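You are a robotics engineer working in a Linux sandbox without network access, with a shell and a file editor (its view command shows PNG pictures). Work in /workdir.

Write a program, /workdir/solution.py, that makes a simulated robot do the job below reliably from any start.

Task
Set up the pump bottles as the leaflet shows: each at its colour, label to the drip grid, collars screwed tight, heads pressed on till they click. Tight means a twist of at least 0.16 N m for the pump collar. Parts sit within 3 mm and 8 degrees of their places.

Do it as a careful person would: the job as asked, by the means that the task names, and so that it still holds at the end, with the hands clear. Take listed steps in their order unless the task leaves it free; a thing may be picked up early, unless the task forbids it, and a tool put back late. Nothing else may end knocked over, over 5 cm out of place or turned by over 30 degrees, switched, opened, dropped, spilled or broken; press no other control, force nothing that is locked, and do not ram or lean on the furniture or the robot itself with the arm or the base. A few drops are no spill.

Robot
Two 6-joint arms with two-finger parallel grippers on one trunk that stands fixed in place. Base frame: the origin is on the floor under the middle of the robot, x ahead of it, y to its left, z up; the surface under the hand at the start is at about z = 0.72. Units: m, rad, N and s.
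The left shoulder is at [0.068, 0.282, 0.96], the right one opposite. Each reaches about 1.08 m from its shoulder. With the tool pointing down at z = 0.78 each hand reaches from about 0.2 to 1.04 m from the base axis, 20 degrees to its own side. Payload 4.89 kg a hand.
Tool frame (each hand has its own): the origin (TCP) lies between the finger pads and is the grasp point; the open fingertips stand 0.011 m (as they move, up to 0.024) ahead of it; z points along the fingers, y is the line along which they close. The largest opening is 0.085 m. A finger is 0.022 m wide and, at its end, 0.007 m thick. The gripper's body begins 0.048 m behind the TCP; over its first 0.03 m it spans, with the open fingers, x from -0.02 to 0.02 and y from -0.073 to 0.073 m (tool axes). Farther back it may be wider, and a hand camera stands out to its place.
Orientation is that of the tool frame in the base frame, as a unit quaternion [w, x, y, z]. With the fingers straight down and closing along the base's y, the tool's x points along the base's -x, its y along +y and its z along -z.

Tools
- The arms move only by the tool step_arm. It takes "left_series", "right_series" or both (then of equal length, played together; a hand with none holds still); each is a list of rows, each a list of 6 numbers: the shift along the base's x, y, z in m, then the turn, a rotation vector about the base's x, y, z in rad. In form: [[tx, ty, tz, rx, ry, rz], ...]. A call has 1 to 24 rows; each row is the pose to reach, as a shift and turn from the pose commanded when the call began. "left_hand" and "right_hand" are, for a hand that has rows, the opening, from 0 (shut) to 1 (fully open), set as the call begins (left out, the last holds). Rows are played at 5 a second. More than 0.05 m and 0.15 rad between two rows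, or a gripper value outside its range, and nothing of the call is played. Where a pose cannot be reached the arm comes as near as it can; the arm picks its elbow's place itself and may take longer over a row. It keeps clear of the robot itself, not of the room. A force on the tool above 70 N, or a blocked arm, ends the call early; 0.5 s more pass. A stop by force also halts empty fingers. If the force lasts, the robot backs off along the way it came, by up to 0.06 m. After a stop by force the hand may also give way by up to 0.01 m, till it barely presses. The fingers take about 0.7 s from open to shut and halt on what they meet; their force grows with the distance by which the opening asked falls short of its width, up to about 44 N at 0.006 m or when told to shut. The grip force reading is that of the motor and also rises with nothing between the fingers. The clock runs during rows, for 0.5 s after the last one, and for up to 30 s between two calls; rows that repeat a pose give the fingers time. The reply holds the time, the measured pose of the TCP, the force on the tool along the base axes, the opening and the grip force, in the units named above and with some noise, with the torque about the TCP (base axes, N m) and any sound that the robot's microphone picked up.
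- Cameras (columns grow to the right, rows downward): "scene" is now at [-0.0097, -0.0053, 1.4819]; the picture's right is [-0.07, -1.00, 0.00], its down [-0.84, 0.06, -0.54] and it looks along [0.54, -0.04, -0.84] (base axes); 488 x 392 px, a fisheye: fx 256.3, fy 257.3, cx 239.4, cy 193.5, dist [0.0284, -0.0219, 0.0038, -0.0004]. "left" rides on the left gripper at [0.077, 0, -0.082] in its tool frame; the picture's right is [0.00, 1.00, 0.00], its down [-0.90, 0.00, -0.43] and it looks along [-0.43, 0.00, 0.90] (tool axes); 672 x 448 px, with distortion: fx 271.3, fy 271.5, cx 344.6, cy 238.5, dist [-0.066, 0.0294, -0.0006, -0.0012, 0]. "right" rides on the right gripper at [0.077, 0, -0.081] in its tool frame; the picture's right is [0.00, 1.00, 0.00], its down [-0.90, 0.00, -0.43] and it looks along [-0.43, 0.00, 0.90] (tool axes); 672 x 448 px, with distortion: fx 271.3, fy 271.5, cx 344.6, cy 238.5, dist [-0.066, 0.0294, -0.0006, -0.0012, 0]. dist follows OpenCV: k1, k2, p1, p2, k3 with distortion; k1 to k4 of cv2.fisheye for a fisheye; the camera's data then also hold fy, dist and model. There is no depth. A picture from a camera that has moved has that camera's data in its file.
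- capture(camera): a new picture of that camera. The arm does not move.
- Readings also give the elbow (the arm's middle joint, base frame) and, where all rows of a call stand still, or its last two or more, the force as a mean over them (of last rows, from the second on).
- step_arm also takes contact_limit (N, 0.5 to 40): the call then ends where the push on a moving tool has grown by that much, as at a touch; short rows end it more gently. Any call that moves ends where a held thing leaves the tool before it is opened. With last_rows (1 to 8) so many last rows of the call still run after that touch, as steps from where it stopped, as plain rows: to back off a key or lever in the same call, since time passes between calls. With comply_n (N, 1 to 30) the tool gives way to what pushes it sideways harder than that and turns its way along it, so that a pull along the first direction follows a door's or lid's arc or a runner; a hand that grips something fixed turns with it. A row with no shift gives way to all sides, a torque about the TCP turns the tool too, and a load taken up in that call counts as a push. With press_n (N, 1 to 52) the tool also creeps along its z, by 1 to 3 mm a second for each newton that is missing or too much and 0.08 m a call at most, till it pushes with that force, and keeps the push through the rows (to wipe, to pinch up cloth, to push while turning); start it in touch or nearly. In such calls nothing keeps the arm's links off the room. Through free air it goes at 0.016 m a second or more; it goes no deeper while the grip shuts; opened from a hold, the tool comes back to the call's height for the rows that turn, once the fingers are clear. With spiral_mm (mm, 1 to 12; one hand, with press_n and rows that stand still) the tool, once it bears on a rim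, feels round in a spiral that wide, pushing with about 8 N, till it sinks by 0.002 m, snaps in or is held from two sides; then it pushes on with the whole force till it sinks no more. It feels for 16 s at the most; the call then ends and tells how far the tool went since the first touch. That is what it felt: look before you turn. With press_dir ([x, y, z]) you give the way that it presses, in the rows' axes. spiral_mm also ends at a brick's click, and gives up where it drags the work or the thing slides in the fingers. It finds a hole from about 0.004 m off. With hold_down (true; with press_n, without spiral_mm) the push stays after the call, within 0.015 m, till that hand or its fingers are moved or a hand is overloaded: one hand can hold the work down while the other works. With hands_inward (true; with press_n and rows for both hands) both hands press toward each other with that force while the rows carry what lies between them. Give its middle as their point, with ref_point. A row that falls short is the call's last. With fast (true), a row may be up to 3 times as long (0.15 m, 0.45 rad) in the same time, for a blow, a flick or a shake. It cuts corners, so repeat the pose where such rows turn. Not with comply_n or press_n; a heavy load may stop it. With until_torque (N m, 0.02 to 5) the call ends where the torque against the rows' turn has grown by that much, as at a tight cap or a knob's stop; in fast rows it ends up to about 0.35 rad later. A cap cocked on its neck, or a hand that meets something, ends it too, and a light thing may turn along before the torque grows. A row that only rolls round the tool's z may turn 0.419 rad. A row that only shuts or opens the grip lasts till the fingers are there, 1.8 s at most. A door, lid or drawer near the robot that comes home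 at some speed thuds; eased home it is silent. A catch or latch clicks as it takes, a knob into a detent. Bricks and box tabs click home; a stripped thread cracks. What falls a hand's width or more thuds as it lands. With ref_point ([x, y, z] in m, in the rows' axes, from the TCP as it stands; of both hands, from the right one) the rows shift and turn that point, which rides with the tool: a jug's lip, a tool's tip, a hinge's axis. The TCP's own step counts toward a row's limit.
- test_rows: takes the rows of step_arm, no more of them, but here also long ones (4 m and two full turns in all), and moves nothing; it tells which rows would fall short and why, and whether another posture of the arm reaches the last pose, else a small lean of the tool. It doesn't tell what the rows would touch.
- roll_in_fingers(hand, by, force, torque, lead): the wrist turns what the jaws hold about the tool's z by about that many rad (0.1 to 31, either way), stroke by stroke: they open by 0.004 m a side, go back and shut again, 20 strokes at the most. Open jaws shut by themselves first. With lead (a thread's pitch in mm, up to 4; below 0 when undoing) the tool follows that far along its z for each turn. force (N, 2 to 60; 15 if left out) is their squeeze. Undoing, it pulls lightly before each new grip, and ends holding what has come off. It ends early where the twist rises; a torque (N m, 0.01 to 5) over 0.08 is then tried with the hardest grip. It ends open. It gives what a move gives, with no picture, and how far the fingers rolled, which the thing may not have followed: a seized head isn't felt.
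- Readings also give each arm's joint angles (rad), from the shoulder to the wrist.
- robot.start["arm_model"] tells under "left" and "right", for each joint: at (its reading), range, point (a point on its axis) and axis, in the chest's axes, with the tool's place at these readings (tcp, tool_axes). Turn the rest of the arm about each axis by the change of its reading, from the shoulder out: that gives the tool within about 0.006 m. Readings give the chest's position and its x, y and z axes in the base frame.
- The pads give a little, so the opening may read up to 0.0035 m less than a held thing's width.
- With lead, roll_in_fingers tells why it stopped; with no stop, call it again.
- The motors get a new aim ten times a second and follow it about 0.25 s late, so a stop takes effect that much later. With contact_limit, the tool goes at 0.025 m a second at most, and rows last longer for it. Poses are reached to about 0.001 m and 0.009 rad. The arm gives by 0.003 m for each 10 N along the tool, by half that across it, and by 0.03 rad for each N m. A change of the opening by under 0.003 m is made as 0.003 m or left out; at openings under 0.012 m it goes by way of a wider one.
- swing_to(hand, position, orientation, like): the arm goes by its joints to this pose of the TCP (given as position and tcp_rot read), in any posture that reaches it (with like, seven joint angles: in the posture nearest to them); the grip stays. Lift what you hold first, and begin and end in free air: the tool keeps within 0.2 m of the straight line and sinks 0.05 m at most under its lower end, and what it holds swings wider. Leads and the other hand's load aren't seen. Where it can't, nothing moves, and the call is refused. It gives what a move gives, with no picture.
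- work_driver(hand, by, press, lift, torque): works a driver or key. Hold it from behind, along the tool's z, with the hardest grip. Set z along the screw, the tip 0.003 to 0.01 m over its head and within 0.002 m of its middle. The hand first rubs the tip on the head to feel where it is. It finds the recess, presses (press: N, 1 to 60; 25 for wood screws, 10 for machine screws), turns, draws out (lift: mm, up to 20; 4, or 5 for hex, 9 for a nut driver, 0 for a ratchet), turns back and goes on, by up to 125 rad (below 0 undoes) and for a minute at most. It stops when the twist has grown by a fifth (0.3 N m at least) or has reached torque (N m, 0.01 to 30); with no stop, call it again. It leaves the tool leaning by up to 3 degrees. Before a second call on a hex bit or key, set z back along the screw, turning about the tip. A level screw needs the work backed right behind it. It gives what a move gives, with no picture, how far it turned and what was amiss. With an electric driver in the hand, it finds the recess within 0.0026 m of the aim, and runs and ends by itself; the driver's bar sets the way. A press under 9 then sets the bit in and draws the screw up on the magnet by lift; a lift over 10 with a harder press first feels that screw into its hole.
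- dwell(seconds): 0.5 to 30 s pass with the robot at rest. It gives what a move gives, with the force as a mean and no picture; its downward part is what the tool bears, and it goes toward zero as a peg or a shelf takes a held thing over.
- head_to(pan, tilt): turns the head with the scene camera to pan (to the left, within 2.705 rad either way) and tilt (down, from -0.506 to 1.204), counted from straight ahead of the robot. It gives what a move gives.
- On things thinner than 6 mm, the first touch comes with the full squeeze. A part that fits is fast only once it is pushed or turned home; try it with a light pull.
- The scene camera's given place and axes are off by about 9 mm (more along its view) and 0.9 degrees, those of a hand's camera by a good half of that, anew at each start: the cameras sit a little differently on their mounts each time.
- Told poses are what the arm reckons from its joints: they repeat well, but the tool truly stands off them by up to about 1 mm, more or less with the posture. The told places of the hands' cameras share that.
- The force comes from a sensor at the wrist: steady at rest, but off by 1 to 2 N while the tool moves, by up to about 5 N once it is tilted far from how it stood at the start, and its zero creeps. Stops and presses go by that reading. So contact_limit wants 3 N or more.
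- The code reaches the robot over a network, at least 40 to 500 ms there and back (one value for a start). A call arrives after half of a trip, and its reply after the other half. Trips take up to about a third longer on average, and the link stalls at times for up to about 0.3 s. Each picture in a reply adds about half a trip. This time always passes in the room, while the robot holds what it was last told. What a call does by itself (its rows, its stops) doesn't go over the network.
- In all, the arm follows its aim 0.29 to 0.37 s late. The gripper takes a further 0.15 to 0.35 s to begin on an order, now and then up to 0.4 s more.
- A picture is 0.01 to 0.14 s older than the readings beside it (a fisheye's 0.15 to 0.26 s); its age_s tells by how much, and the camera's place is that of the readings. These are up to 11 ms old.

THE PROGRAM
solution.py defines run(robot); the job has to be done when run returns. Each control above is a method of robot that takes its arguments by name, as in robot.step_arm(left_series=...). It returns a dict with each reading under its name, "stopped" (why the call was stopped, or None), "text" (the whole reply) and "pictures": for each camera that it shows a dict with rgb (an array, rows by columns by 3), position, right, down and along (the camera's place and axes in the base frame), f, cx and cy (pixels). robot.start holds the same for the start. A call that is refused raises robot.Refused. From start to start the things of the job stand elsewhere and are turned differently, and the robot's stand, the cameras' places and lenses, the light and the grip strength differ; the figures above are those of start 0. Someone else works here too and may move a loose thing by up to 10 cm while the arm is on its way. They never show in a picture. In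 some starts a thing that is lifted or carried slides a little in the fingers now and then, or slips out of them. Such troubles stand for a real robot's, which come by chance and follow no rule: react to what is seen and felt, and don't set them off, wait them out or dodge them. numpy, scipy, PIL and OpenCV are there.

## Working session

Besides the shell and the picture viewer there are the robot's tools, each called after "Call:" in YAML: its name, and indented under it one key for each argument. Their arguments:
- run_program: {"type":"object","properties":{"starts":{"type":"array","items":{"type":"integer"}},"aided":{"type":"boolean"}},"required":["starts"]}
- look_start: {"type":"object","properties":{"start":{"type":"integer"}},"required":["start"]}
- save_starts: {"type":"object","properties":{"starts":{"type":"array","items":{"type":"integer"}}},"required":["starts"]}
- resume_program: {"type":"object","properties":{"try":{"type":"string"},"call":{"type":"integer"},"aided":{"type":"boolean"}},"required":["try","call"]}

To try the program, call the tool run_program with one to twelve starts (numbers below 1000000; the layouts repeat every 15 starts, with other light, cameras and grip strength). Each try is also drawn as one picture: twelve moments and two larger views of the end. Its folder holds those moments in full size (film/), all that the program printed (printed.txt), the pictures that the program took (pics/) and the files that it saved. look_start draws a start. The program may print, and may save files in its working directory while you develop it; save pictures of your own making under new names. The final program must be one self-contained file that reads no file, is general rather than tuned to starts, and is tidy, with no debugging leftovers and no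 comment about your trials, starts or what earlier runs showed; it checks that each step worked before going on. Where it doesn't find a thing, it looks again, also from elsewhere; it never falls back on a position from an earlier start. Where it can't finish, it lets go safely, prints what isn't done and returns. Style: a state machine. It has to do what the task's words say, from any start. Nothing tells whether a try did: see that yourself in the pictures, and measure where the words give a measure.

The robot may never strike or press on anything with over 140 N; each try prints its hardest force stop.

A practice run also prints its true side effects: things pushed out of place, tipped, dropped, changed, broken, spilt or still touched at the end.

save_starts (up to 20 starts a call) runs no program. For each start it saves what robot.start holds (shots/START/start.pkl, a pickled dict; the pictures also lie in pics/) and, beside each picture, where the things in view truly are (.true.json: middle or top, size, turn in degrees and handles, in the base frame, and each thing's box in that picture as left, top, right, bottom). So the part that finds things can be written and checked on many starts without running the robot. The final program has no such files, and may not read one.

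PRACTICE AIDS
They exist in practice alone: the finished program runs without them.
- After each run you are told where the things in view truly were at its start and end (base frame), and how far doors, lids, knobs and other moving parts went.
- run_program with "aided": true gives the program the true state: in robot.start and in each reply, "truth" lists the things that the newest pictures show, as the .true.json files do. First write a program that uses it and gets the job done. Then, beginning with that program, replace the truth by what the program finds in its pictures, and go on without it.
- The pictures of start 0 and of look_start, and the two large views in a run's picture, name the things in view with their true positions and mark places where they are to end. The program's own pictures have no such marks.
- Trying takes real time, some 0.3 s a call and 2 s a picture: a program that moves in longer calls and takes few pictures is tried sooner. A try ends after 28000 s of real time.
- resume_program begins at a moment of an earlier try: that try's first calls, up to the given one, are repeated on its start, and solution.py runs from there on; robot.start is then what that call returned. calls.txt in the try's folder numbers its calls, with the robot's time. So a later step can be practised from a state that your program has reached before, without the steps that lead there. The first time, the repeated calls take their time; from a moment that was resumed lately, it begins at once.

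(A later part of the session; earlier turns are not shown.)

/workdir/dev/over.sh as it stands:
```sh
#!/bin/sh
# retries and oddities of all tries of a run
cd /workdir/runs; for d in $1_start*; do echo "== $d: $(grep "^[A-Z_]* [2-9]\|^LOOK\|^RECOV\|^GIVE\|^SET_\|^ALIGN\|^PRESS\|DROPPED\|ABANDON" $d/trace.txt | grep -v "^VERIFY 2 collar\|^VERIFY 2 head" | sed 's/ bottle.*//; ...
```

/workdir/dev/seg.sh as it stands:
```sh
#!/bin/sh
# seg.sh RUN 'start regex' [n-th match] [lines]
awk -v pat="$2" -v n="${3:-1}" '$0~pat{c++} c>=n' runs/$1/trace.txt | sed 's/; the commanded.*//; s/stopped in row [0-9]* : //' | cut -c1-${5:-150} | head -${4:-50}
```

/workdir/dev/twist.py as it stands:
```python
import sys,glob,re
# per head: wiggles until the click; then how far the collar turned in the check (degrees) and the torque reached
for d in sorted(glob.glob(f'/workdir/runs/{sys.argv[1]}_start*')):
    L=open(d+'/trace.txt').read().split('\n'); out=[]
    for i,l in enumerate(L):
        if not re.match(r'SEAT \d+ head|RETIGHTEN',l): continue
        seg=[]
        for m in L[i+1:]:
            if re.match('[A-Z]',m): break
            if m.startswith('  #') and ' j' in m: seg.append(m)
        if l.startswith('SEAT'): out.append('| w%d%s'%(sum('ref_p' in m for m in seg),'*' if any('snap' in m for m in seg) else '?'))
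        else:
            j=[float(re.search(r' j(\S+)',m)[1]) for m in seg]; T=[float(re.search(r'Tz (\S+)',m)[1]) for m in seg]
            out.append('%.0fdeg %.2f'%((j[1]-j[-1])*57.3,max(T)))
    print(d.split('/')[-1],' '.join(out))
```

Call:
run_program:
  starts: [53,54,55,56,57,58,59,60,61,62,63,64]

```text
start 53: the program ran to its end; ended at 1166 s after 535 calls; force stops 0; side effects: none; picture: runs/051_start53/film.png
truly, at the start (base frame, m): bamboo bottle stand middle [0.669, 0.125, 0.74], turned -101.0 degrees; teal bottle middle [0.995, 0.269, 0.781], turned -129.0 degrees; pump insert middle [0.6, -0.138, 0.786], turned -137.0 degrees; orange bottle middle [0.949, 0.212, 0.781], turned -129.0 degrees; pump insert middle [0.552, -0.182, 0.786], turned -137.0 degrees; purple bottle middle [1.04, 0.326, 0.781], turned -129.0 degrees; pump insert middle [0.504, -0.227, 0.786], turned -137.0 degrees; drip grid middle [0.901, 0.344, 0.731], turned -129.0 degrees; pump collar middle [0.541, -0.07, 0.732], turned -137.0 degrees; pump head middle [0.486, -0.012, 0.733], turned -137.0 degrees; pump collar middle [0.514, -0.129, 0.732], turned -79.0 degrees; pump head middle [0.437, -0.058, 0.733], turned -137.0 degrees; pump collar middle [0.441, -0.163, 0.732], turned -137.0 degrees; pump head middle [0.387, -0.104, 0.733], turned -137.0 degrees; pump parts tray middle [0.494, -0.12, 0.766], turned -137.0 degrees; empty bottle tray middle [0.948, 0.307, 0.728], turned -129.0 degrees
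truly, at the end (base frame, m): bamboo bottle stand middle [0.669, 0.125, 0.74], turned -102.0 degrees; teal bottle middle [0.715, 0.192, 0.789], turned -103.0 degrees; pump insert middle [0.715, 0.192, 0.819], turned -124.0 degrees; orange bottle middle [0.7, 0.119, 0.789], turned -103.0 degrees; pump insert middle [0.7, 0.119, 0.819], turned -102.0 degrees; purple bottle middle [0.685, 0.045, 0.789], turned -103.0 degrees; pump insert middle [0.685, 0.045, 0.819], turned -106.0 degrees; drip grid middle [0.627, 0.134, 0.739], turned -102.0 degrees; pump collar middle [0.715, 0.192, 0.842], turned -126.0 degrees; pump head middle [0.706, 0.195, 0.877], turned -103.0 degrees; pump collar middle [0.685, 0.045, 0.842], turned -55.0 degrees; pump head middle [0.691, 0.121, 0.877], turned -104.0 degrees; pump collar middle [0.7, 0.119, 0.842], turned -112.0 degrees; pump head middle [0.676, 0.048, 0.878], turned -104.0 degrees; pump bottle leaflet middle [0.954, -0.081, 0.853], turned -131.0 degrees; pump parts tray middle [0.494, -0.12, 0.766], turned -137.0 degrees
Interrupted in CARRY: stopped in row 5 (left hand): the held thing left the tool; the commanded pose is now the measured one
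The pump bottles are set up.

start 54: the program ran to its end; ended at 1014 s after 487 calls; force stops 0; side effects: none; picture: runs/051_start54/film.png
truly, at the start (base frame, m): bamboo bottle stand middle [0.733, 0.03, 0.74], turned -141.0 degrees; teal bottle middle [1.032, 0.231, 0.781], turned -138.0 degrees; pump insert middle [0.639, -0.172, 0.786], turned -135.0 degrees; orange bottle middle [0.978, 0.183, 0.781], turned -138.0 degrees; pump insert middle [0.593, -0.218, 0.786], turned -135.0 degrees; purple bottle middle [1.086, 0.28, 0.781], turned -138.0 degrees; pump insert middle [0.547, -0.264, 0.786], turned -135.0 degrees; drip grid middle [0.952, 0.321, 0.731], turned -138.0 degrees; pump collar middle [0.577, -0.106, 0.732], turned -135.0 degrees; pump head middle [0.521, -0.05, 0.733], turned -135.0 degrees; pump collar middle [0.529, -0.154, 0.732], turned -135.0 degrees; pump head middle [0.473, -0.098, 0.733], turned -135.0 degrees; pump collar middle [0.481, -0.202, 0.732], turned -135.0 degrees; pump head middle [0.425, -0.146, 0.733], turned -135.0 degrees; pump parts tray middle [0.532, -0.158, 0.766], turned -135.0 degrees; empty bottle tray middle [0.992, 0.276, 0.728], turned -138.0 degrees
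truly, at the end (base frame, m): bamboo bottle stand middle [0.733, 0.03, 0.74], turned -141.0 degrees; teal bottle middle [0.811, 0.052, 0.789], turned -143.0 degrees; pump insert middle [0.811, 0.052, 0.819], turned -161.0 degrees; orange bottle middle [0.753, 0.005, 0.789], turned -143.0 degrees; pump insert middle [0.753, 0.005, 0.819], turned -138.0 degrees; purple bottle middle [0.695, -0.042, 0.789], turned -142.0 degrees; pump insert middle [0.694, -0.042, 0.819], turned -146.0 degrees; drip grid middle [0.706, 0.063, 0.739], turned -141.0 degrees; pump collar middle [0.811, 0.052, 0.842], turned -171.0 degrees; pump head middle [0.805, 0.06, 0.877], turned -144.0 degrees; pump collar middle [0.753, 0.005, 0.842], turned -149.0 degrees; pump head middle [0.747, 0.013, 0.877], turned -145.0 degrees; pump collar middle [0.695, -0.042, 0.842], turned -152.0 degrees; pump head middle [0.689, -0.035, 0.877], turned -143.0 degrees; pump parts tray middle [0.532, -0.158, 0.766], turned -135.0 degrees; pump bottle leaflet middle [0.994, -0.132, 0.853], turned -140.0 degrees
The pump bottles are set up.

start 55: the program ran to its end; ended at 1134 s after 496 calls; force stops 0; side effects: none; picture: runs/051_start55/film.png
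truly, at the start (base frame, m): bamboo bottle stand middle [0.733, 0.207, 0.74], turned -124.0 degrees; teal bottle middle [0.948, 0.366, 0.781], turned -136.0 degrees; pump insert middle [0.569, -0.032, 0.786], turned -136.0 degrees; orange bottle middle [0.895, 0.316, 0.781], turned -136.0 degrees; pump insert middle [0.523, -0.078, 0.786], turned -136.0 degrees; purple bottle middle [1.001, 0.417, 0.781], turned -136.0 degrees; pump insert middle [0.476, -0.123, 0.786], turned -136.0 degrees; drip grid middle [0.855, 0.435, 0.731], turned -147.0 degrees; pump collar middle [0.509, 0.034, 0.732], turned -136.0 degrees; pump head middle [0.453, 0.091, 0.733], turned -136.0 degrees; pump collar middle [0.46, -0.013, 0.732], turned -136.0 degrees; pump head middle [0.404, 0.044, 0.733], turned -136.0 degrees; pump collar middle [0.411, -0.061, 0.732], turned -136.0 degrees; pump head middle [0.356, -0.004, 0.733], turned -136.0 degrees; pump parts tray middle [0.463, -0.017, 0.766], turned -136.0 degrees; empty bottle tray middle [0.906, 0.41, 0.728], turned -136.0 degrees
truly, at the end (base frame, m): bamboo bottle stand middle [0.733, 0.207, 0.74], turned -124.0 degrees; teal bottle middle [0.802, 0.251, 0.789], turned -126.0 degrees; pump insert middle [0.76, 0.189, 0.819], turned -143.0 degrees; orange bottle middle [0.759, 0.189, 0.789], turned -126.0 degrees; pump insert middle [0.802, 0.251, 0.819], turned -121.0 degrees; purple bottle middle [0.717, 0.127, 0.789], turned -125.0 degrees; pump insert middle [0.717, 0.126, 0.819], turned -128.0 degrees; drip grid middle [0.697, 0.231, 0.739], turned -124.0 degrees; pump collar middle [0.759, 0.189, 0.842], turned -149.0 degrees; pump head middle [0.752, 0.194, 0.877], turned -126.0 degrees; pump collar middle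 [0.802, 0.251, 0.842], turned -148.0 degrees; pump head middle [0.794, 0.257, 0.878], turned -128.0 degrees; pump collar middle [0.717, 0.127, 0.842], turned -134.0 degrees; pump head middle [0.71, 0.132, 0.878], turned -126.0 degrees; pump bottle leaflet middle [0.923, -0.018, 0.853], turned -127.0 degrees; tile sponge middle [1.068, -0.134, 0.997]
The pump bottles are set up.

start 56: the program ran to its end; ended at 1029 s after 478 calls; force stops 0; side effects: none; picture: runs/051_start56/film.png
truly, at the start (base frame, m): bamboo bottle stand middle [0.776, 0.131, 0.74], turned -151.0 degrees; teal bottle middle [1.063, 0.284, 0.781], turned -124.0 degrees; pump insert middle [0.668, -0.127, 0.786], turned -130.0 degrees; orange bottle middle [1.023, 0.224, 0.781], turned -124.0 degrees; pump insert middle [0.625, -0.177, 0.786], turned -130.0 degrees; purple bottle middle [1.104, 0.345, 0.781], turned -124.0 degrees; pump insert middle [0.583, -0.226, 0.786], turned -130.0 degrees; drip grid middle [0.963, 0.351, 0.731], turned -124.0 degrees; pump collar middle [0.601, -0.067, 0.732], turned -130.0 degrees; pump head middle [0.54, -0.015, 0.733], turned -130.0 degrees; pump collar middle [0.557, -0.118, 0.732], turned -130.0 degrees; pump head middle [0.496, -0.067, 0.733], turned -130.0 degrees; pump collar middle [0.513, -0.17, 0.732], turned -130.0 degrees; pump head middle [0.452, -0.119, 0.733], turned -130.0 degrees; pump parts tray middle [0.561, -0.122, 0.766], turned -130.0 degrees; empty bottle tray middle [1.013, 0.318, 0.728], turned -124.0 degrees
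truly, at the end (base frame, m): bamboo bottle stand middle [0.776, 0.131, 0.74], turned -151.0 degrees; teal bottle middle [0.857, 0.139, 0.789], turned -153.0 degrees; pump insert middle [0.857, 0.139, 0.819], turned -167.0 degrees; orange bottle middle [0.792, 0.103, 0.789], turned -153.0 degrees; pump insert middle [0.792, 0.103, 0.819], turned -166.0 degrees; purple bottle middle [0.726, 0.067, 0.789], turned -153.0 degrees; pump insert middle [0.726, 0.067, 0.819], turned -147.0 degrees; drip grid middle [0.756, 0.169, 0.739], turned -151.0 degrees; pump collar middle [0.857, 0.139, 0.842], turned -173.0 degrees; pump head middle [0.853, 0.148, 0.877], turned -154.0 degrees; pump collar middle [0.792, 0.103, 0.842], turned -172.0 degrees; pump head middle [0.788, 0.112, 0.877], turned -154.0 degrees; pump collar middle [0.726, 0.067, 0.842], turned -155.0 degrees; pump head middle [0.721, 0.076, 0.877], turned -152.0 degrees; pump parts tray middle [0.561, -0.122, 0.766], turned -130.0 degrees; pump bottle leaflet middle [0.997, -0.128, 0.853], turned -135.0 degrees
The pump bottles are set up.

start 57: the program ran to its end; ended at 1187 s after 515 calls; force stops 0; side effects: none; picture: runs/051_start57/film.png
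truly, at the start (base frame, m): bamboo bottle stand middle [0.777, 0.053, 0.74], turned -144.0 degrees; teal bottle middle [0.999, 0.215, 0.781], turned -137.0 degrees; pump insert middle [0.639, -0.172, 0.786], turned -135.0 degrees; orange bottle middle [0.946, 0.166, 0.781], turned -137.0 degrees; pump insert middle [0.593, -0.218, 0.786], turned -135.0 degrees; purple bottle middle [1.053, 0.264, 0.781], turned -137.0 degrees; pump insert middle [0.547, -0.264, 0.786], turned -135.0 degrees; drip grid middle [0.918, 0.303, 0.731], turned -137.0 degrees; pump collar middle [0.577, -0.106, 0.732], turned -135.0 degrees; pump head middle [0.521, -0.05, 0.733], turned -135.0 degrees; pump collar middle [0.529, -0.154, 0.732], turned -135.0 degrees; pump head middle [0.473, -0.098, 0.733], turned -135.0 degrees; pump collar middle [0.481, -0.202, 0.732], turned -135.0 degrees; pump parts tray middle [0.532, -0.158, 0.766], turned -135.0 degrees; empty bottle tray middle [0.959, 0.259, 0.728], turned -137.0 degrees; pump bottle leaflet middle [1.001, -0.141, 0.853], turned -140.0 degrees
truly, at the end (base frame, m): bamboo bottle stand middle [0.777, 0.053, 0.74], turned -144.0 degrees; teal bottle middle [0.857, 0.07, 0.789], turned -146.0 degrees; pump insert middle [0.857, 0.07, 0.819], turned -164.0 degrees; orange bottle middle [0.796, 0.027, 0.789], turned -146.0 degrees; pump insert middle [0.796, 0.026, 0.819], turned -163.0 degrees; purple bottle middle [0.735, -0.017, 0.789], turned -146.0 degrees; pump insert middle [0.735, -0.017, 0.819], turned -148.0 degrees; drip grid middle [0.753, 0.088, 0.739], turned -144.0 degrees; pump collar middle [0.857, 0.07, 0.842], turned -169.0 degrees; pump head middle [0.852, 0.078, 0.877], turned -147.0 degrees; pump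 collar middle [0.796, 0.027, 0.842], turned -154.0 degrees; pump head middle [0.791, 0.034, 0.877], turned -146.0 degrees; pump collar middle [0.735, -0.017, 0.842], turned -154.0 degrees; pump head middle [0.73, -0.009, 0.878], turned -147.0 degrees; pump bottle leaflet middle [1.001, -0.141, 0.853], turned -140.0 degrees; pump parts tray middle [0.532, -0.158, 0.766], turned -135.0 degrees
Interrupted in GRASP: stopped in row 3 (left hand): the held thing left the tool; the commanded pose is now the measured one
Interrupted in CARRY: stopped in row 1 (left hand): the held thing left the tool; the commanded pose is now the measured one
Interrupted in GRASP: stopped in row 3 (left hand): the held thing left the tool; the commanded pose is now the measured one
The pump bottles are set up.

start 58: the program ran to its end; ended at 1065 s after 487 calls; force stops 0; side effects: none; picture: runs/051_start58/film.png
truly, at the start (base frame, m): bamboo bottle stand middle [0.71, 0.115, 0.74], turned -115.0 degrees; teal bottle middle [0.975, 0.304, 0.781], turned -135.0 degrees; pump insert middle [0.568, -0.101, 0.786], turned -135.0 degrees; orange bottle middle [0.924, 0.253, 0.781], turned -135.0 degrees; pump insert middle [0.522, -0.147, 0.786], turned -135.0 degrees; purple bottle middle [1.026, 0.356, 0.781], turned -135.0 degrees; pump insert middle [0.476, -0.193, 0.786], turned -135.0 degrees; drip grid middle [0.889, 0.389, 0.731], turned -135.0 degrees; pump collar middle [0.506, -0.035, 0.732], turned -135.0 degrees; pump head middle [0.45, 0.021, 0.733], turned -135.0 degrees; pump collar middle [0.458, -0.083, 0.732], turned -135.0 degrees; pump head middle [0.402, -0.027, 0.733], turned -135.0 degrees; pump collar middle [0.41, -0.132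, 0.732], turned -135.0 degrees; pump head middle [0.354, -0.075, 0.733], turned -135.0 degrees; pump parts tray middle [0.462, -0.087, 0.766], turned -135.0 degrees; empty bottle tray middle [0.932, 0.347, 0.728], turned -135.0 degrees
truly, at the end (base frame, m): bamboo bottle stand middle [0.711, 0.115, 0.74], turned -115.0 degrees; teal bottle middle [0.771, 0.169, 0.789], turned -116.0 degrees; pump insert middle [0.772, 0.169, 0.819], turned -133.0 degrees; orange bottle middle [0.74, 0.102, 0.789], turned -117.0 degrees; pump insert middle [0.74, 0.102, 0.819], turned -122.0 degrees; purple bottle middle [0.708, 0.034, 0.789], turned -117.0 degrees; pump insert middle [0.708, 0.033, 0.819], turned -120.0 degrees; drip grid middle [0.672, 0.134, 0.739], turned -115.0 degrees; pump collar middle [0.771, 0.169, 0.842], turned -144.0 degrees; pump head middle [0.763, 0.174, 0.877], turned -118.0 degrees; pump collar middle [0.74, 0.102, 0.842], turned -119.0 degrees; pump head middle [0.731, 0.106, 0.877], turned -116.0 degrees; pump collar middle [0.708, 0.034, 0.842], turned -132.0 degrees; pump head middle [0.699, 0.038, 0.877], turned -118.0 degrees; pump bottle leaflet middle [0.884, -0.097, 0.853], turned -130.0 degrees; pump parts tray middle [0.462, -0.087, 0.766], turned -135.0 degrees
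Interrupted in GRASP: stopped in row 3 (left hand): the held thing left the tool; the commanded pose is now the measured one
The pump bottles are set up.

start 59: the program ran to its end; ended at 1117 s after 465 calls; force stops 0; side effects: none; picture: runs/051_start59/film.png
truly, at the start (base frame, m): bamboo bottle stand middle [0.71, 0.143, 0.74], turned -101.0 degrees; teal bottle middle [0.989, 0.324, 0.781], turned -138.0 degrees; pump insert middle [0.568, -0.101, 0.786], turned -135.0 degrees; orange bottle middle [0.935, 0.275, 0.781], turned -138.0 degrees; pump insert middle [0.522, -0.147, 0.786], turned -135.0 degrees; purple bottle middle [1.044, 0.372, 0.781], turned -138.0 degrees; pump insert middle [0.476, -0.193, 0.786], turned -135.0 degrees; drip grid middle [0.91, 0.414, 0.731], turned -138.0 degrees; pump collar middle [0.506, -0.035, 0.732], turned -135.0 degrees; pump head middle [0.45, 0.021, 0.733], turned -135.0 degrees; pump collar middle [0.476, -0.115, 0.732], turned 90.0 degrees; pump head middle [0.402, -0.027, 0.733], turned -135.0 degrees; pump collar middle [0.41, -0.132, 0.732], turned -135.0 degrees; pump head middle [0.354, -0.075, 0.733], turned -135.0 degrees; pump bottle leaflet middle [0.895, -0.114, 0.853], turned -132.0 degrees; tile sponge middle [1.068, -0.205, 0.997]
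truly, at the end (base frame, m): bamboo bottle stand middle [0.71, 0.143, 0.74], turned -101.0 degrees; teal bottle middle [0.756, 0.21, 0.789], turned -103.0 degrees; pump insert middle [0.756, 0.21, 0.819], turned -117.0 degrees; orange bottle middle [0.742, 0.137, 0.789], turned -102.0 degrees; pump insert middle [0.742, 0.136, 0.819], turned -104.0 degrees; purple bottle middle [0.727, 0.063, 0.789], turned -103.0 degrees; pump insert middle [0.728, 0.063, 0.819], turned -110.0 degrees; drip grid middle [0.668, 0.151, 0.739], turned -101.0 degrees; pump collar middle [0.756, 0.21, 0.842], turned -125.0 degrees; pump head middle [0.747, 0.212, 0.877], turned -103.0 degrees; pump collar middle [0.727, 0.063, 0.842], turned 114.0 degrees; pump head middle [0.733, 0.139, 0.877], turned -104.0 degrees; pump collar middle [0.742, 0.137, 0.842], turned -111.0 degrees; pump head middle [0.718, 0.065, 0.877], turned -104.0 degrees; pump bottle leaflet middle [0.895, -0.114, 0.853], turned -132.0 degrees; tile sponge middle [1.068, -0.205, 0.997]
The pump bottles are set up.

start 60: the program ran to its end; ended at 923 s after 439 calls; force stops 0; side effects: none; picture: runs/051_start60/film.png
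truly, at the start (base frame, m): bamboo bottle stand middle [0.717, 0.12, 0.74], turned -105.0 degrees; teal bottle middle [1.03, 0.301, 0.781], turned -129.0 degrees; pump insert middle [0.604, -0.129, 0.786], turned -134.0 degrees; orange bottle middle [0.984, 0.244, 0.781], turned -129.0 degrees; pump insert middle [0.559, -0.176, 0.786], turned -134.0 degrees; purple bottle middle [1.075, 0.357, 0.781], turned -129.0 degrees; pump insert middle [0.513, -0.222, 0.786], turned -134.0 degrees; drip grid middle [0.936, 0.376, 0.731], turned -129.0 degrees; pump collar middle [0.542, -0.064, 0.732], turned -134.0 degrees; pump head middle [0.485, -0.009, 0.733], turned -134.0 degrees; pump collar middle [0.509, -0.116, 0.732], turned 106.0 degrees; pump head middle [0.437, -0.057, 0.733], turned -134.0 degrees; pump collar middle [0.447, -0.162, 0.732], turned -134.0 degrees; pump head middle [0.39, -0.106, 0.733], turned -134.0 degrees; pump bottle leaflet middle [0.92, -0.138, 0.853], turned -135.0 degrees; pump parts tray middle [0.498, -0.116, 0.766], turned -134.0 degrees
truly, at the end (base frame, m): bamboo bottle stand middle [0.717, 0.12, 0.74], turned -105.0 degrees; teal bottle middle [0.767, 0.184, 0.789], turned -107.0 degrees; pump insert middle [0.768, 0.184, 0.819], turned -121.0 degrees; orange bottle middle [0.747, 0.112, 0.789], turned -107.0 degrees; pump insert middle [0.748, 0.112, 0.819], turned -109.0 degrees; purple bottle middle [0.727, 0.04, 0.789], turned -107.0 degrees; pump insert middle [0.727, 0.039, 0.819], turned -73.0 degrees; drip grid middle [0.676, 0.132, 0.739], turned -105.0 degrees; pump collar middle [0.767, 0.184, 0.842], turned -128.0 degrees; pump head middle [0.758, 0.187, 0.877], turned -107.0 degrees; pump collar middle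 [0.727, 0.04, 0.842], turned 127.0 degrees; pump head middle [0.739, 0.115, 0.877], turned -108.0 degrees; pump collar middle [0.747, 0.112, 0.842], turned -113.0 degrees; pump head middle [0.718, 0.042, 0.877], turned -108.0 degrees; pump bottle leaflet middle [0.92, -0.138, 0.853], turned -135.0 degrees; pump parts tray middle [0.498, -0.116, 0.766], turned -134.0 degrees
The pump bottles are set up.

start 61: the program ran to its end; ended at 1214 s after 529 calls; force stops 0; side effects: none; picture: runs/051_start61/film.png
truly, at the start (base frame, m): bamboo bottle stand middle [0.684, 0.075, 0.74], turned -117.0 degrees; teal bottle middle [0.966, 0.252, 0.781], turned -133.0 degrees; pump insert middle [0.603, -0.136, 0.786], turned -135.0 degrees; orange bottle middle [0.916, 0.199, 0.781], turned -133.0 degrees; pump insert middle [0.557, -0.182, 0.786], turned -135.0 degrees; purple bottle middle [1.016, 0.304, 0.781], turned -133.0 degrees; pump insert middle [0.511, -0.228, 0.786], turned -135.0 degrees; drip grid middle [0.905, 0.334, 0.731], turned 45.0 degrees; pump collar middle [0.542, -0.07, 0.732], turned -135.0 degrees; pump head middle [0.485, -0.014, 0.733], turned -135.0 degrees; pump collar middle [0.494, -0.119, 0.732], turned -135.0 degrees; pump head middle [0.437, -0.062, 0.733], turned -135.0 degrees; pump collar middle [0.446, -0.167, 0.732], turned -135.0 degrees; pump head middle [0.389, -0.11, 0.733], turned -135.0 degrees; empty bottle tray middle [0.922, 0.293, 0.728], turned -133.0 degrees; pump parts tray middle [0.497, -0.122, 0.766], turned -135.0 degrees
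truly, at the end (base frame, m): bamboo bottle stand middle [0.684, 0.075, 0.74], turned -117.0 degrees; teal bottle middle [0.747, 0.127, 0.789], turned -119.0 degrees; pump insert middle [0.748, 0.127, 0.819], turned -141.0 degrees; orange bottle middle [0.713, 0.061, 0.789], turned -119.0 degrees; pump insert middle [0.713, 0.061, 0.819], turned -123.0 degrees; purple bottle middle [0.678, -0.006, 0.789], turned -119.0 degrees; pump insert middle [0.678, -0.006, 0.819], turned -123.0 degrees; drip grid middle [0.646, 0.096, 0.739], turned 62.0 degrees; pump collar middle [0.747, 0.127, 0.842], turned -141.0 degrees; pump head middle [0.739, 0.132, 0.878], turned -120.0 degrees; pump collar middle [0.713, 0.061, 0.842], turned -126.0 degrees; pump head middle [0.704, 0.066, 0.877], turned -122.0 degrees; pump collar middle [0.678, -0.006, 0.842], turned -127.0 degrees; pump head middle [0.669, -0.002, 0.877], turned -119.0 degrees; pump parts tray middle [0.497, -0.122, 0.766], turned -135.0 degrees; pump bottle leaflet middle [0.954, -0.131, 0.853], turned -128.0 degrees
The pump bottles are set up.

start 62: the program ran to its end; ended at 1012 s after 483 calls; force stops 0; side effects: none; picture: runs/051_start62/film.png
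truly, at the start (base frame, m): bamboo bottle stand middle [0.734, 0.083, 0.74], turned -115.0 degrees; teal bottle middle [1.036, 0.275, 0.781], turned -139.0 degrees; pump insert middle [0.604, -0.139, 0.786], turned -137.0 degrees; orange bottle middle [0.981, 0.227, 0.781], turned -139.0 degrees; pump insert middle [0.556, -0.183, 0.786], turned -137.0 degrees; purple bottle middle [1.091, 0.322, 0.781], turned -139.0 degrees; pump insert middle [0.509, -0.227, 0.786], turned -137.0 degrees; drip grid middle [0.957, 0.365, 0.731], turned -139.0 degrees; pump collar middle [0.545, -0.071, 0.732], turned -137.0 degrees; pump head middle [0.491, -0.013, 0.733], turned -137.0 degrees; pump collar middle [0.557, -0.124, 0.732], turned 130.0 degrees; pump head middle [0.441, -0.059, 0.733], turned -137.0 degrees; pump collar middle [0.445, -0.164, 0.732], turned -137.0 degrees; pump head middle [0.391, -0.105, 0.733], turned -137.0 degrees; pump parts tray middle [0.499, -0.121, 0.766], turned -137.0 degrees
truly, at the end (base frame, m): bamboo bottle stand middle [0.735, 0.083, 0.74], turned -115.0 degrees; teal bottle middle [0.796, 0.137, 0.789], turned -117.0 degrees; pump insert middle [0.796, 0.137, 0.819], turned -135.0 degrees; orange bottle middle [0.763, 0.069, 0.789], turned -117.0 degrees; pump insert middle [0.764, 0.07, 0.819], turned -117.0 degrees; purple bottle middle [0.731, 0.002, 0.789], turned -117.0 degrees; pump insert middle [0.731, 0.002, 0.819], turned -120.0 degrees; drip grid middle [0.696, 0.102, 0.739], turned -115.0 degrees; pump collar middle [0.796, 0.137, 0.842], turned -141.0 degrees; pump head middle [0.787, 0.141, 0.877], turned -117.0 degrees; pump collar middle [0.731, 0.002, 0.842], turned 141.0 degrees; pump head middle [0.755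, 0.074, 0.877], turned -118.0 degrees; pump collar middle [0.763, 0.069, 0.842], turned -127.0 degrees; pump head middle [0.722, 0.006, 0.877], turned -116.0 degrees; pump bottle leaflet middle [0.963, -0.143, 0.853], turned -138.0 degrees; pump parts tray middle [0.499, -0.121, 0.766], turned -137.0 degrees
The pump bottles are set up.

start 63: the program ran to its end; ended at 1108 s after 454 calls; force stops 0; side effects: none; picture: runs/051_start63/film.png
truly, at the start (base frame, m): bamboo bottle stand middle [0.767, 0.151, 0.74], turned -136.0 degrees; teal bottle middle [1.069, 0.352, 0.781], turned -134.0 degrees; pump insert middle [0.674, -0.062, 0.786], turned -132.0 degrees; orange bottle middle [1.018, 0.3, 0.781], turned -134.0 degrees; pump insert middle [0.631, -0.11, 0.786], turned -132.0 degrees; purple bottle middle [1.119, 0.405, 0.781], turned -134.0 degrees; pump insert middle [0.588, -0.159, 0.786], turned -132.0 degrees; drip grid middle [0.983, 0.436, 0.731], turned -134.0 degrees; pump collar middle [0.609, 0.001, 0.732], turned -132.0 degrees; pump head middle [0.55, 0.053, 0.733], turned -132.0 degrees; pump collar middle [0.565, -0.029, 0.732], turned -21.0 degrees; pump head middle [0.504, 0.003, 0.733], turned -132.0 degrees; pump collar middle [0.519, -0.101, 0.732], turned -132.0 degrees; pump head middle [0.459, -0.048, 0.733], turned -132.0 degrees; pump parts tray middle [0.568, -0.054, 0.766], turned -132.0 degrees
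truly, at the end (base frame, m): bamboo bottle stand middle [0.767, 0.151, 0.74], turned -136.0 degrees; teal bottle middle [0.843, 0.18, 0.789], turned -138.0 degrees; pump insert middle [0.789, 0.128, 0.819], turned -151.0 degrees; orange bottle middle [0.789, 0.128, 0.789], turned -137.0 degrees; pump insert middle [0.843, 0.18, 0.819], turned -138.0 degrees; purple bottle middle [0.735, 0.076, 0.789], turned -138.0 degrees; pump insert middle [0.735, 0.076, 0.819], turned -135.0 degrees; drip grid middle [0.737, 0.182, 0.739], turned -136.0 degrees; pump collar middle [0.789, 0.128, 0.842], turned -159.0 degrees; pump head middle [0.783, 0.135, 0.877], turned -138.0 degrees; pump collar middle [0.843, 0.18, 0.842], turned -70.0 degrees; pump head middle [0.836, 0.187, 0.877], turned -138.0 degrees; pump collar middle [0.735, 0.076, 0.842], turned -141.0 degrees; pump head middle [0.728, 0.083, 0.877], turned -136.0 degrees; pump parts tray middle [0.568, -0.054, 0.766], turned -132.0 degrees; pump bottle leaflet middle [1.042, -0.012, 0.853], turned -127.0 degrees
Interrupted in CARRY: stopped in row 1 (left hand): the held thing left the tool; the commanded pose is now the measured one
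The pump bottles are set up.

start 64: the program ran to its end; ended at 1211 s after 478 calls; force stops 0; side effects: none; picture: runs/051_start64/film.png
truly, at the start (base frame, m): bamboo bottle stand middle [0.706, 0.196, 0.74], turned -118.0 degrees; teal bottle middle [0.953, 0.365, 0.781], turned -130.0 degrees; pump insert middle [0.565, -0.035, 0.786], turned -137.0 degrees; orange bottle middle [0.907, 0.309, 0.781], turned -130.0 degrees; pump insert middle [0.517, -0.079, 0.786], turned -137.0 degrees; purple bottle middle [1.0, 0.42, 0.781], turned -130.0 degrees; pump insert middle [0.47, -0.123, 0.786], turned -137.0 degrees; drip grid middle [0.862, 0.442, 0.731], turned -130.0 degrees; pump collar middle [0.506, 0.034, 0.732], turned -137.0 degrees; pump head middle [0.452, 0.092, 0.733], turned -137.0 degrees; pump collar middle [0.456, -0.013, 0.732], turned -137.0 degrees; pump head middle [0.402, 0.046, 0.733], turned -137.0 degrees; pump collar middle [0.406, -0.059, 0.732], turned -137.0 degrees; pump head middle [0.352, 0.0, 0.733], turned -137.0 degrees; pump parts tray middle [0.46, -0.016, 0.766], turned -137.0 degrees; pump bottle leaflet middle [0.868, -0.035, 0.853], turned -139.0 degrees
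truly, at the end (base frame, m): bamboo bottle stand middle [0.706, 0.196, 0.74], turned -118.0 degrees; teal bottle middle [0.77, 0.247, 0.789], turned -120.0 degrees; pump insert middle [0.734, 0.181, 0.819], turned -136.0 degrees; orange bottle middle [0.734, 0.181, 0.789], turned -120.0 degrees; pump insert middle [0.77, 0.247, 0.819], turned -137.0 degrees; purple bottle middle [0.699, 0.115, 0.789], turned -120.0 degrees; pump insert middle [0.699, 0.114, 0.819], turned -123.0 degrees; drip grid middle [0.668, 0.216, 0.739], turned -118.0 degrees; pump collar middle [0.734, 0.181, 0.842], turned -146.0 degrees; pump head middle [0.726, 0.186, 0.877], turned -120.0 degrees; pump collar middle [0.77, 0.247, 0.842], turned -145.0 degrees; pump head middle [0.762, 0.252, 0.877], turned -120.0 degrees; pump collar middle [0.699, 0.115, 0.842], turned -130.0 degrees; pump head middle [0.69, 0.119, 0.877], turned -121.0 degrees; pump bottle leaflet middle [0.868, -0.035, 0.853], turned -139.0 degrees; pump parts tray middle [0.459, -0.016, 0.766], turned -137.0 degrees
The pump bottles are set up.
```

```bash
cd /workdir; dev/over.sh 051 260; python3 dev/twist.py 051
```

```text
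== 051_start53: APPROACH 2 drip grid;APPROACH 3 drip grid;GRASP 2 drip grid;RECOVER 1 drip grid;LOOK_AROUND 1 drip grid;CHOOSE 2 drip grid;APPROACH 4 drip grid;GRASP 3 drip grid;CARRY 2 drip grid;RETIGHTEN 2 head clicked onto orange;VERIFY 3 head clicked onto orange;ALIGN 1 h
== 051_start54: RETIGHTEN 2 head clicked onto orange;VERIFY 3 head clicked onto orange;
== 051_start55: RETIGHTEN 2 head clicked onto teal;VERIFY 3 head clicked onto teal;
== 051_start56: 
== 051_start57: RECOVER 1 drip grid;LOOK_AROUND 1 drip grid;CHOOSE 2 drip grid;APPROACH 2 drip grid;GRASP 2 drip grid;RECOVER 2 drip grid;LOOK_AROUND 2 drip grid;CHOOSE 3 drip grid;APPROACH 3 drip grid;GRASP 3 drip grid;RECOVER 3 drip grid;LOOK_AROUND 3 drip grid;CHOOSE 4 dri
== 051_start58: RECOVER 1 drip grid;LOOK_AROUND 1 drip grid;CHOOSE 2 drip grid;APPROACH 2 drip grid;GRASP 2 drip grid;
== 051_start59: 
== 051_start60: 
== 051_start61: ALIGN 1 head clicked onto teal;VERIFY 3 head clicked onto teal;RETIGHTEN 2 head clicked onto teal;VERIFY 4 head clicked onto teal;PRESS 1 head clicked onto purple;VERIFY 3 head clicked onto purple;
== 051_start62: APPROACH 2 drip grid;APPROACH 3 drip grid;APPROACH 4 teal;GRASP 2 teal;SET_DOWN 1 teal;CHOOSE 2 teal;APPROACH 5 drip grid;GRASP 3 drip grid;CARRY 2 drip grid;ALIGN 1 head clicked onto purple;VERIFY 3 head clicked onto purple;
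== 051_start63: RECOVER 1 orange;LOOK_AROUND 1 orange;CHOOSE 2 orange;APPROACH 2 orange;GRASP 2 orange;CARRY 2 orange;
== 051_start64: SEAT 2 drip grid;
051_start53 | w2* 2deg 0.33 | w2* 29deg 0.08 8deg 0.33 6deg 0.31 | w1* 10deg 0.36
051_start54 | w2* 8deg 0.32 | w1* 29deg 0.06 7deg 0.31 | w2* 7deg 0.36
051_start55 | w2* 29deg 0.04 20deg 0.32 | w3* 4deg 0.30 | w1* 5deg 0.28
051_start56 | w3* 17deg 0.31 | w3* 16deg 0.30 | w1* 2deg 0.31
051_start57 | w4* 3deg 0.34 | w2* 5deg 0.30 | w2* 5deg 0.33
051_start58 | w3* 9deg 0.31 | w2* 2deg 0.33 | w2* 12deg 0.31
051_start59 | w1* 3deg 0.33 | w2* 6deg 0.41 | w3* 3deg 0.36
051_start60 | w1* 3deg 0.33 | w3* 3deg 0.33 | w2* 4deg 0.28
051_start61 | w2* 18deg 0.28 4deg 0.28 | w4* 14deg 0.28 | w1? 15deg 0.29
051_start62 | w2* 3deg 0.30 | w3* 7deg 0.35 | w3* 9deg 0.31
051_start63 | w3* 3deg 0.32 | w3* 4deg 0.33 | w4* 2deg 0.32
051_start64 | w2* 3deg 0.28 | w2* 3deg 0.31 | w3* 7deg 0.27
```

```bash
cd /workdir; dev/seg.sh 051_start57 '^APPROACH 1 drip' 1 85 150 | grep -v "look$\|fit STAND\|find STAND" | grep -v "r18 o=85\|r2[0-9] o=85" | head -60; echo; dev/seg.sh 051_start61 '^SEAT 1 head clicked onto the purple' 1 48 150 | grep -v "look$\|fit \|find "
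```

```text
APPROACH 1 drip grid in its frame
    plan 0.1s [916.8 303.  724. ] y42.6 l0.0 heading 43 tilt -0 stretch 0.755 roll 0.72 cost 0.7 w 36.0
  #22 t82 r18 o=45  [917.4 303.7 893.9] j0.72 F [0.0, 0.0, 0.2] Tz -0.01 o45.4 
    find GRID 1.1s [917.  303.2 724.2] y-137.5 l0.0 n298 s1.00
GRASP 1 drip grid in its frame
  #24 t90 r16  conta=5 [917.3 303.7 784.3] j0.72 F [-0.2, 0.4, 0.2] Tz 0.00 o45.4 
    fit GRID d [ 0.5 -0.1 -0.2] [ 0.  0. -0.] n 298 s 0.95
    fit GRID d [ 0.3 -0.1 -0.1] [ 0.  0. -0.] n 596 s 0.95
  #26 t93 r10  conta=5 [917.1 302.4 753.7] j0.73 F [-0.1, 0.3, 0.4] Tz 0.02 o45.4 
  #27 t95 r1 o=0  [917.  302.3 753.8] j0.73 F [-0.3, 0.0, 0.5] Tz 0.01 o36.0 
  #28 t97 r3   [918.  303.4 784.2] j0.72 F [0.1, 0.1, -0.2] Tz -0.02 o24.8 the held thing left the tool
RECOVER 1 drip grid in its frame
  #29 t99 r3   [918.1 303.4 784.3] j0.72 F [-0.1, 0.1, -0.2] Tz -0.02 o0.0 
  #30 t100 r5   [917.9 303.2 824.5] j0.72 F [0.1, 0.3, -0.5] Tz -0.02 o0.0 
LOOK_AROUND 1 drip grid in its frame
  #32 t108 r2 o=85  [919.1 309.6 935.4] j-1.75 F [0.0, 0.5, 0.0] Tz -0.01 o85.3 
    find GRID 4.8s [917.5 303.7 724.5] y42.2 l0.0 n900 s0.98
CHOOSE 2 drip grid in its frame
APPROACH 2 drip grid in its frame
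    plan 0.1s [917.5 303.7 724.5] y42.2 l0.0 heading 42 tilt -0 stretch 0.756 roll 0.72 cost 0.7 w 36.0
  #38 t127 r13 o=45  [917.7 304.4 892.7] j0.71 F [-0.2, 0.1, 0.0] Tz 0.00 o45.4 
    find GRID 0.8s [917.5 303.9 724.4] y-137.9 l0.0 n298 s1.00
GRASP 2 drip grid in its frame
  #40 t134 r16  conta=5 [917.9 304.2 784.4] j0.72 F [-0.4, 0.7, 0.4] Tz 0.03 o45.4 
    fit GRID d [ 0.5 -0.3 -0.5] [0. 0. 0.] n 298 s 0.96
    fit GRID d [ 0.4 -0.2 -0.4] [0. 0. 0.] n 596 s 0.96
  #42 t137 r10  conta=5 [918.5 304.1 753.8] j0.72 F [-0.1, 0.4, 0.6] Tz 0.01 o45.4 
  #43 t140 r1 o=0  [918.4 304.  754.1] j0.72 F [-0.3, 0.3, 0.2] Tz 0.01 o36.0 
  #44 t141 r2   [917.7 304.  783.3] j0.72 F [-0.1, 0.5, -0.3] Tz 0.00 o36.0 
CARRY 1 drip grid in its frame
  #45 t142 r13   [917.4 303.7 792.8] j0.72 F [-0.2, 0.1, -0.2] Tz -0.01 o0.0 the held thing left the tool
RECOVER 2 drip grid in its frame
  #46 t143 r3   [917.6 303.8 792.6] j0.72 F [-0.2, 0.1, 0.1] Tz 0.00 o0.0 
  #47 t145 r5   [917.2 303.8 832.8] j0.72 F [-0.4, 0.6, 0.0] Tz -0.03 o0.0 
LOOK_AROUND 2 drip grid in its frame
    find GRID 4.7s [916.8 304.2 724.3] y42.5 l0.0 n900 s0.96
CHOOSE 3 drip grid in its frame
APPROACH 3 drip grid in its frame
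    plan 0.1s [916.8 304.2 724.3] y42.5 l0.0 heading 42 tilt -0 stretch 0.755 roll 0.72 cost 0.7 w 36.0
  #54 t171 r16 o=45  [917.  304.5 893. ] j0.72 F [0.0, 0.3, 0.8] Tz 0.00 o45.4 
    find GRID 0.6s [916.9 304.2 724.3] y-137.6 l0.0 n298 s1.00
GRASP 3 drip grid in its frame
  #56 t178 r16  conta=5 [917.1 304.4 784. ] j0.71 F [0.4, 0.4, 0.5] Tz 0.02 o45.4 
    fit GRID d [ 0.4 -0.1 -0. ] [ 0.   0.  -0.1] n 298 s 0.93
    fit GRID d [ 0.2 -0.1  0.1] [ 0.   0.  -0.1] n 596 s 0.95
  #58 t181 r10  conta=5 [917.1 304.4 753.9] j0.71 F [0.4, 0.2, 0.1] Tz 0.01 o45.4 
  #59 t183 r1 o=0  [917.5 304.3 753.3] j0.72 F [-0.3, 0.4, 0.4] Tz 0.01 o36.0 
  #60 t185 r3   [917.4 304.2 784.8] j0.72 F [-0.2, 0.2, -0.4] Tz -0.01 o0.0 the held thing left the tool
RECOVER 3 drip grid in its frame
  #61 t186 r3   [917.4 304.1 784.9] j0.72 F [-0.1, 0.3, -0.2] Tz 0.00 o0.0 
  #62 t188 r5   [917.5 304.1 824.5] j0.72 F [0.1, 0.2, -0.3] Tz -0.02 o0.0 
LOOK_AROUND 3 drip grid in its frame
  #64 t196 r5 o=85  [921.4 310.1 935.2] j-2.19 F [-0.1, 0.4, 0.1] Tz 0.00 o85.3 
    find GRID 4.2s [917.4 304.1 724.4] y42.4 l0.0 n898 s0.96
CHOOSE 4 drip grid in its frame

SEAT 1 head clicked onto the purple bottle
  #474 t1106 r5  conta=8 [676.1  -4.7 915.6] j-0.06 F [0.9, -0.1, -0.3] Tz -0.01 o20.9 
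    load HEAD d [-0.   0.1  0. ] [-0.  -0.  -0.5] n 53 firm 0.89 best 0.91
  #476 t1111 r5   [677.5  -5.2 907.4] j-0.06 F [0.7, -0.2, -0.3] Tz 0.00 o20.9 
  #477 t1114 r18  conta=4 [677.5  -5.4 900.9] j-0.06 F [0.4, -0.2, 0.5] Tz 0.01 o20.9 touch
  #478 t1116 r4  press=10 [677.5  -5.6 899.6] j-0.06 F [0.9, 0.2, 9.6] Tz 0.00 o20.9 
  #479 t1119 r12  press=15 ref_p=[0.00043105972575463447, 0.0007179030313941457, -0.03177550443149346] [677.7  -5.8 893.1] j-0.06 F [0.0, 0.6, 12.9] T
  #480 t1120 r3   [677.6  -5.7 893.2] j-0.06 F [0.4, 0.4, 2.3] Tz 0.01 o20.9 
  #481 t1122 r3   [677.6  -5.7 893.3] j-0.06 F [0.4, 0.0, 0.1] Tz 0.01 o20.9 
  #482 t1124 r1 o=30  [676.6  -5.5 893.1] j-0.06 F [0.7, -0.2, 0.2] Tz 0.00 o30.0 
VERIFY 1 head clicked onto the purple bottle
  #483 t1125 r3   [677.6  -5.8 933.3] j-0.06 F [0.4, 0.2, -0.6] Tz -0.01 o30.0 
  #484 t1128 r5 o=85  [678.2  -5.1 933.5] j-0.06 F [0.4, -0.1, -0.1] Tz -0.01 o85.1 
    exam HEAD d [-0.  -0.   1.4] [ 0.1 -0.1  2.1] n 85 s 0.95
PRESS 1 head clicked onto the purple bottle
  #486 t1132 r1   [678.4  -5.1 935.6] j-0.06 F [0.5, -1.0, -0.6] Tz 0.00 o85.1 
  #487 t1134 r6 o=0  [677.3  -4.9 916.3] j-0.06 F [0.8, -0.3, -0.1] Tz 0.00 o0.0 
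  #488 t1136 r8  conta=4 [677.6  -4.9 911.1] j-0.06 F [0.6, -0.3, 0.3] Tz 0.00 o0.0 touch
  #489 t1138 r6  press=20 [678.   -5.1 908.2] j-0.06 F [-0.9, 1.3, 19.2] Tz 0.00 o0.0 heard: snap
  #490 t1140 r3   [678.1  -5.1 908.5] j-0.06 F [0.7, 0.4, 4.2] Tz 0.01 o0.0 
  #491 t1141 r3   [677.5  -4.9 908.7] j-0.06 F [0.3, 0.0, 0.1] Tz 0.00 o0.0 
VERIFY 2 head clicked onto the purple bottle
  #492 t1143 r3   [677.7  -4.7 948.5] j-0.06 F [0.7, 0.3, -0.5] Tz -0.02 o0.0 
  #493 t1146 r5 o=85  [677.6  -5.  933.9] j-0.06 F [0.6, -0.3, 0.2] Tz -0.01 o85.1 
    exam HEAD d [ 0.  -0.  -0.6] [ 0.  -0.   2.2] n 85 s 0.87
RETIGHTEN 1 head clicked onto the purple bottle
  #495 t1150 r2 o=42  [677.9  -5.  910.7] j0.12 F [1.0, -0.2, -0.2] Tz 0.00 o42.6 
  #496 t1154 r13  conta=5 [677.8  -5.  861.1] j0.12 F [1.0, 0.3, 0.1] Tz -0.01 o42.6 
  #497 t1156 r1 o=0  [677.8  -5.  861.2] j0.12 F [0.6, 0.3, 0.1] Tz 0.00 o31.9 
  #498 t1158 r3   [677.9  -5.3 861.1] j0.12 F [-1.0, 0.0, 7.5] Tz 0.02 o31.9 
  #499 t1159 r3   [678.4  -5.6 861.4] j0.10 F [-0.5, 0.1, 7.9] Tz 0.01 o31.9 
  #500 t1161 r3   [678.   -5.3 861.3] j0.09 F [0.6, 0.2, 6.9] Tz 0.01 o31.9 
  #501 t1162 r3   [678.   -5.2 861.3] j0.06 F [0.7, 0.4, 7.4] Tz 0.01 o31.9 
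  #502 t1164 r3   [678.3  -5.6 861.3] j0.04 F [-0.8, 0.3, 7.7] Tz 0.02 o31.9 
  #503 t1166 r3   [678.2  -5.5 861.3] j0.02 F [-0.7, -0.2, 7.4] Tz 0.04 o31.9 
  #504 t1167 r3   [678.2  -5.3 861.3] j0.00 F [-0.8, -0.3, 7.1] Tz 0.05 o31.9 
```

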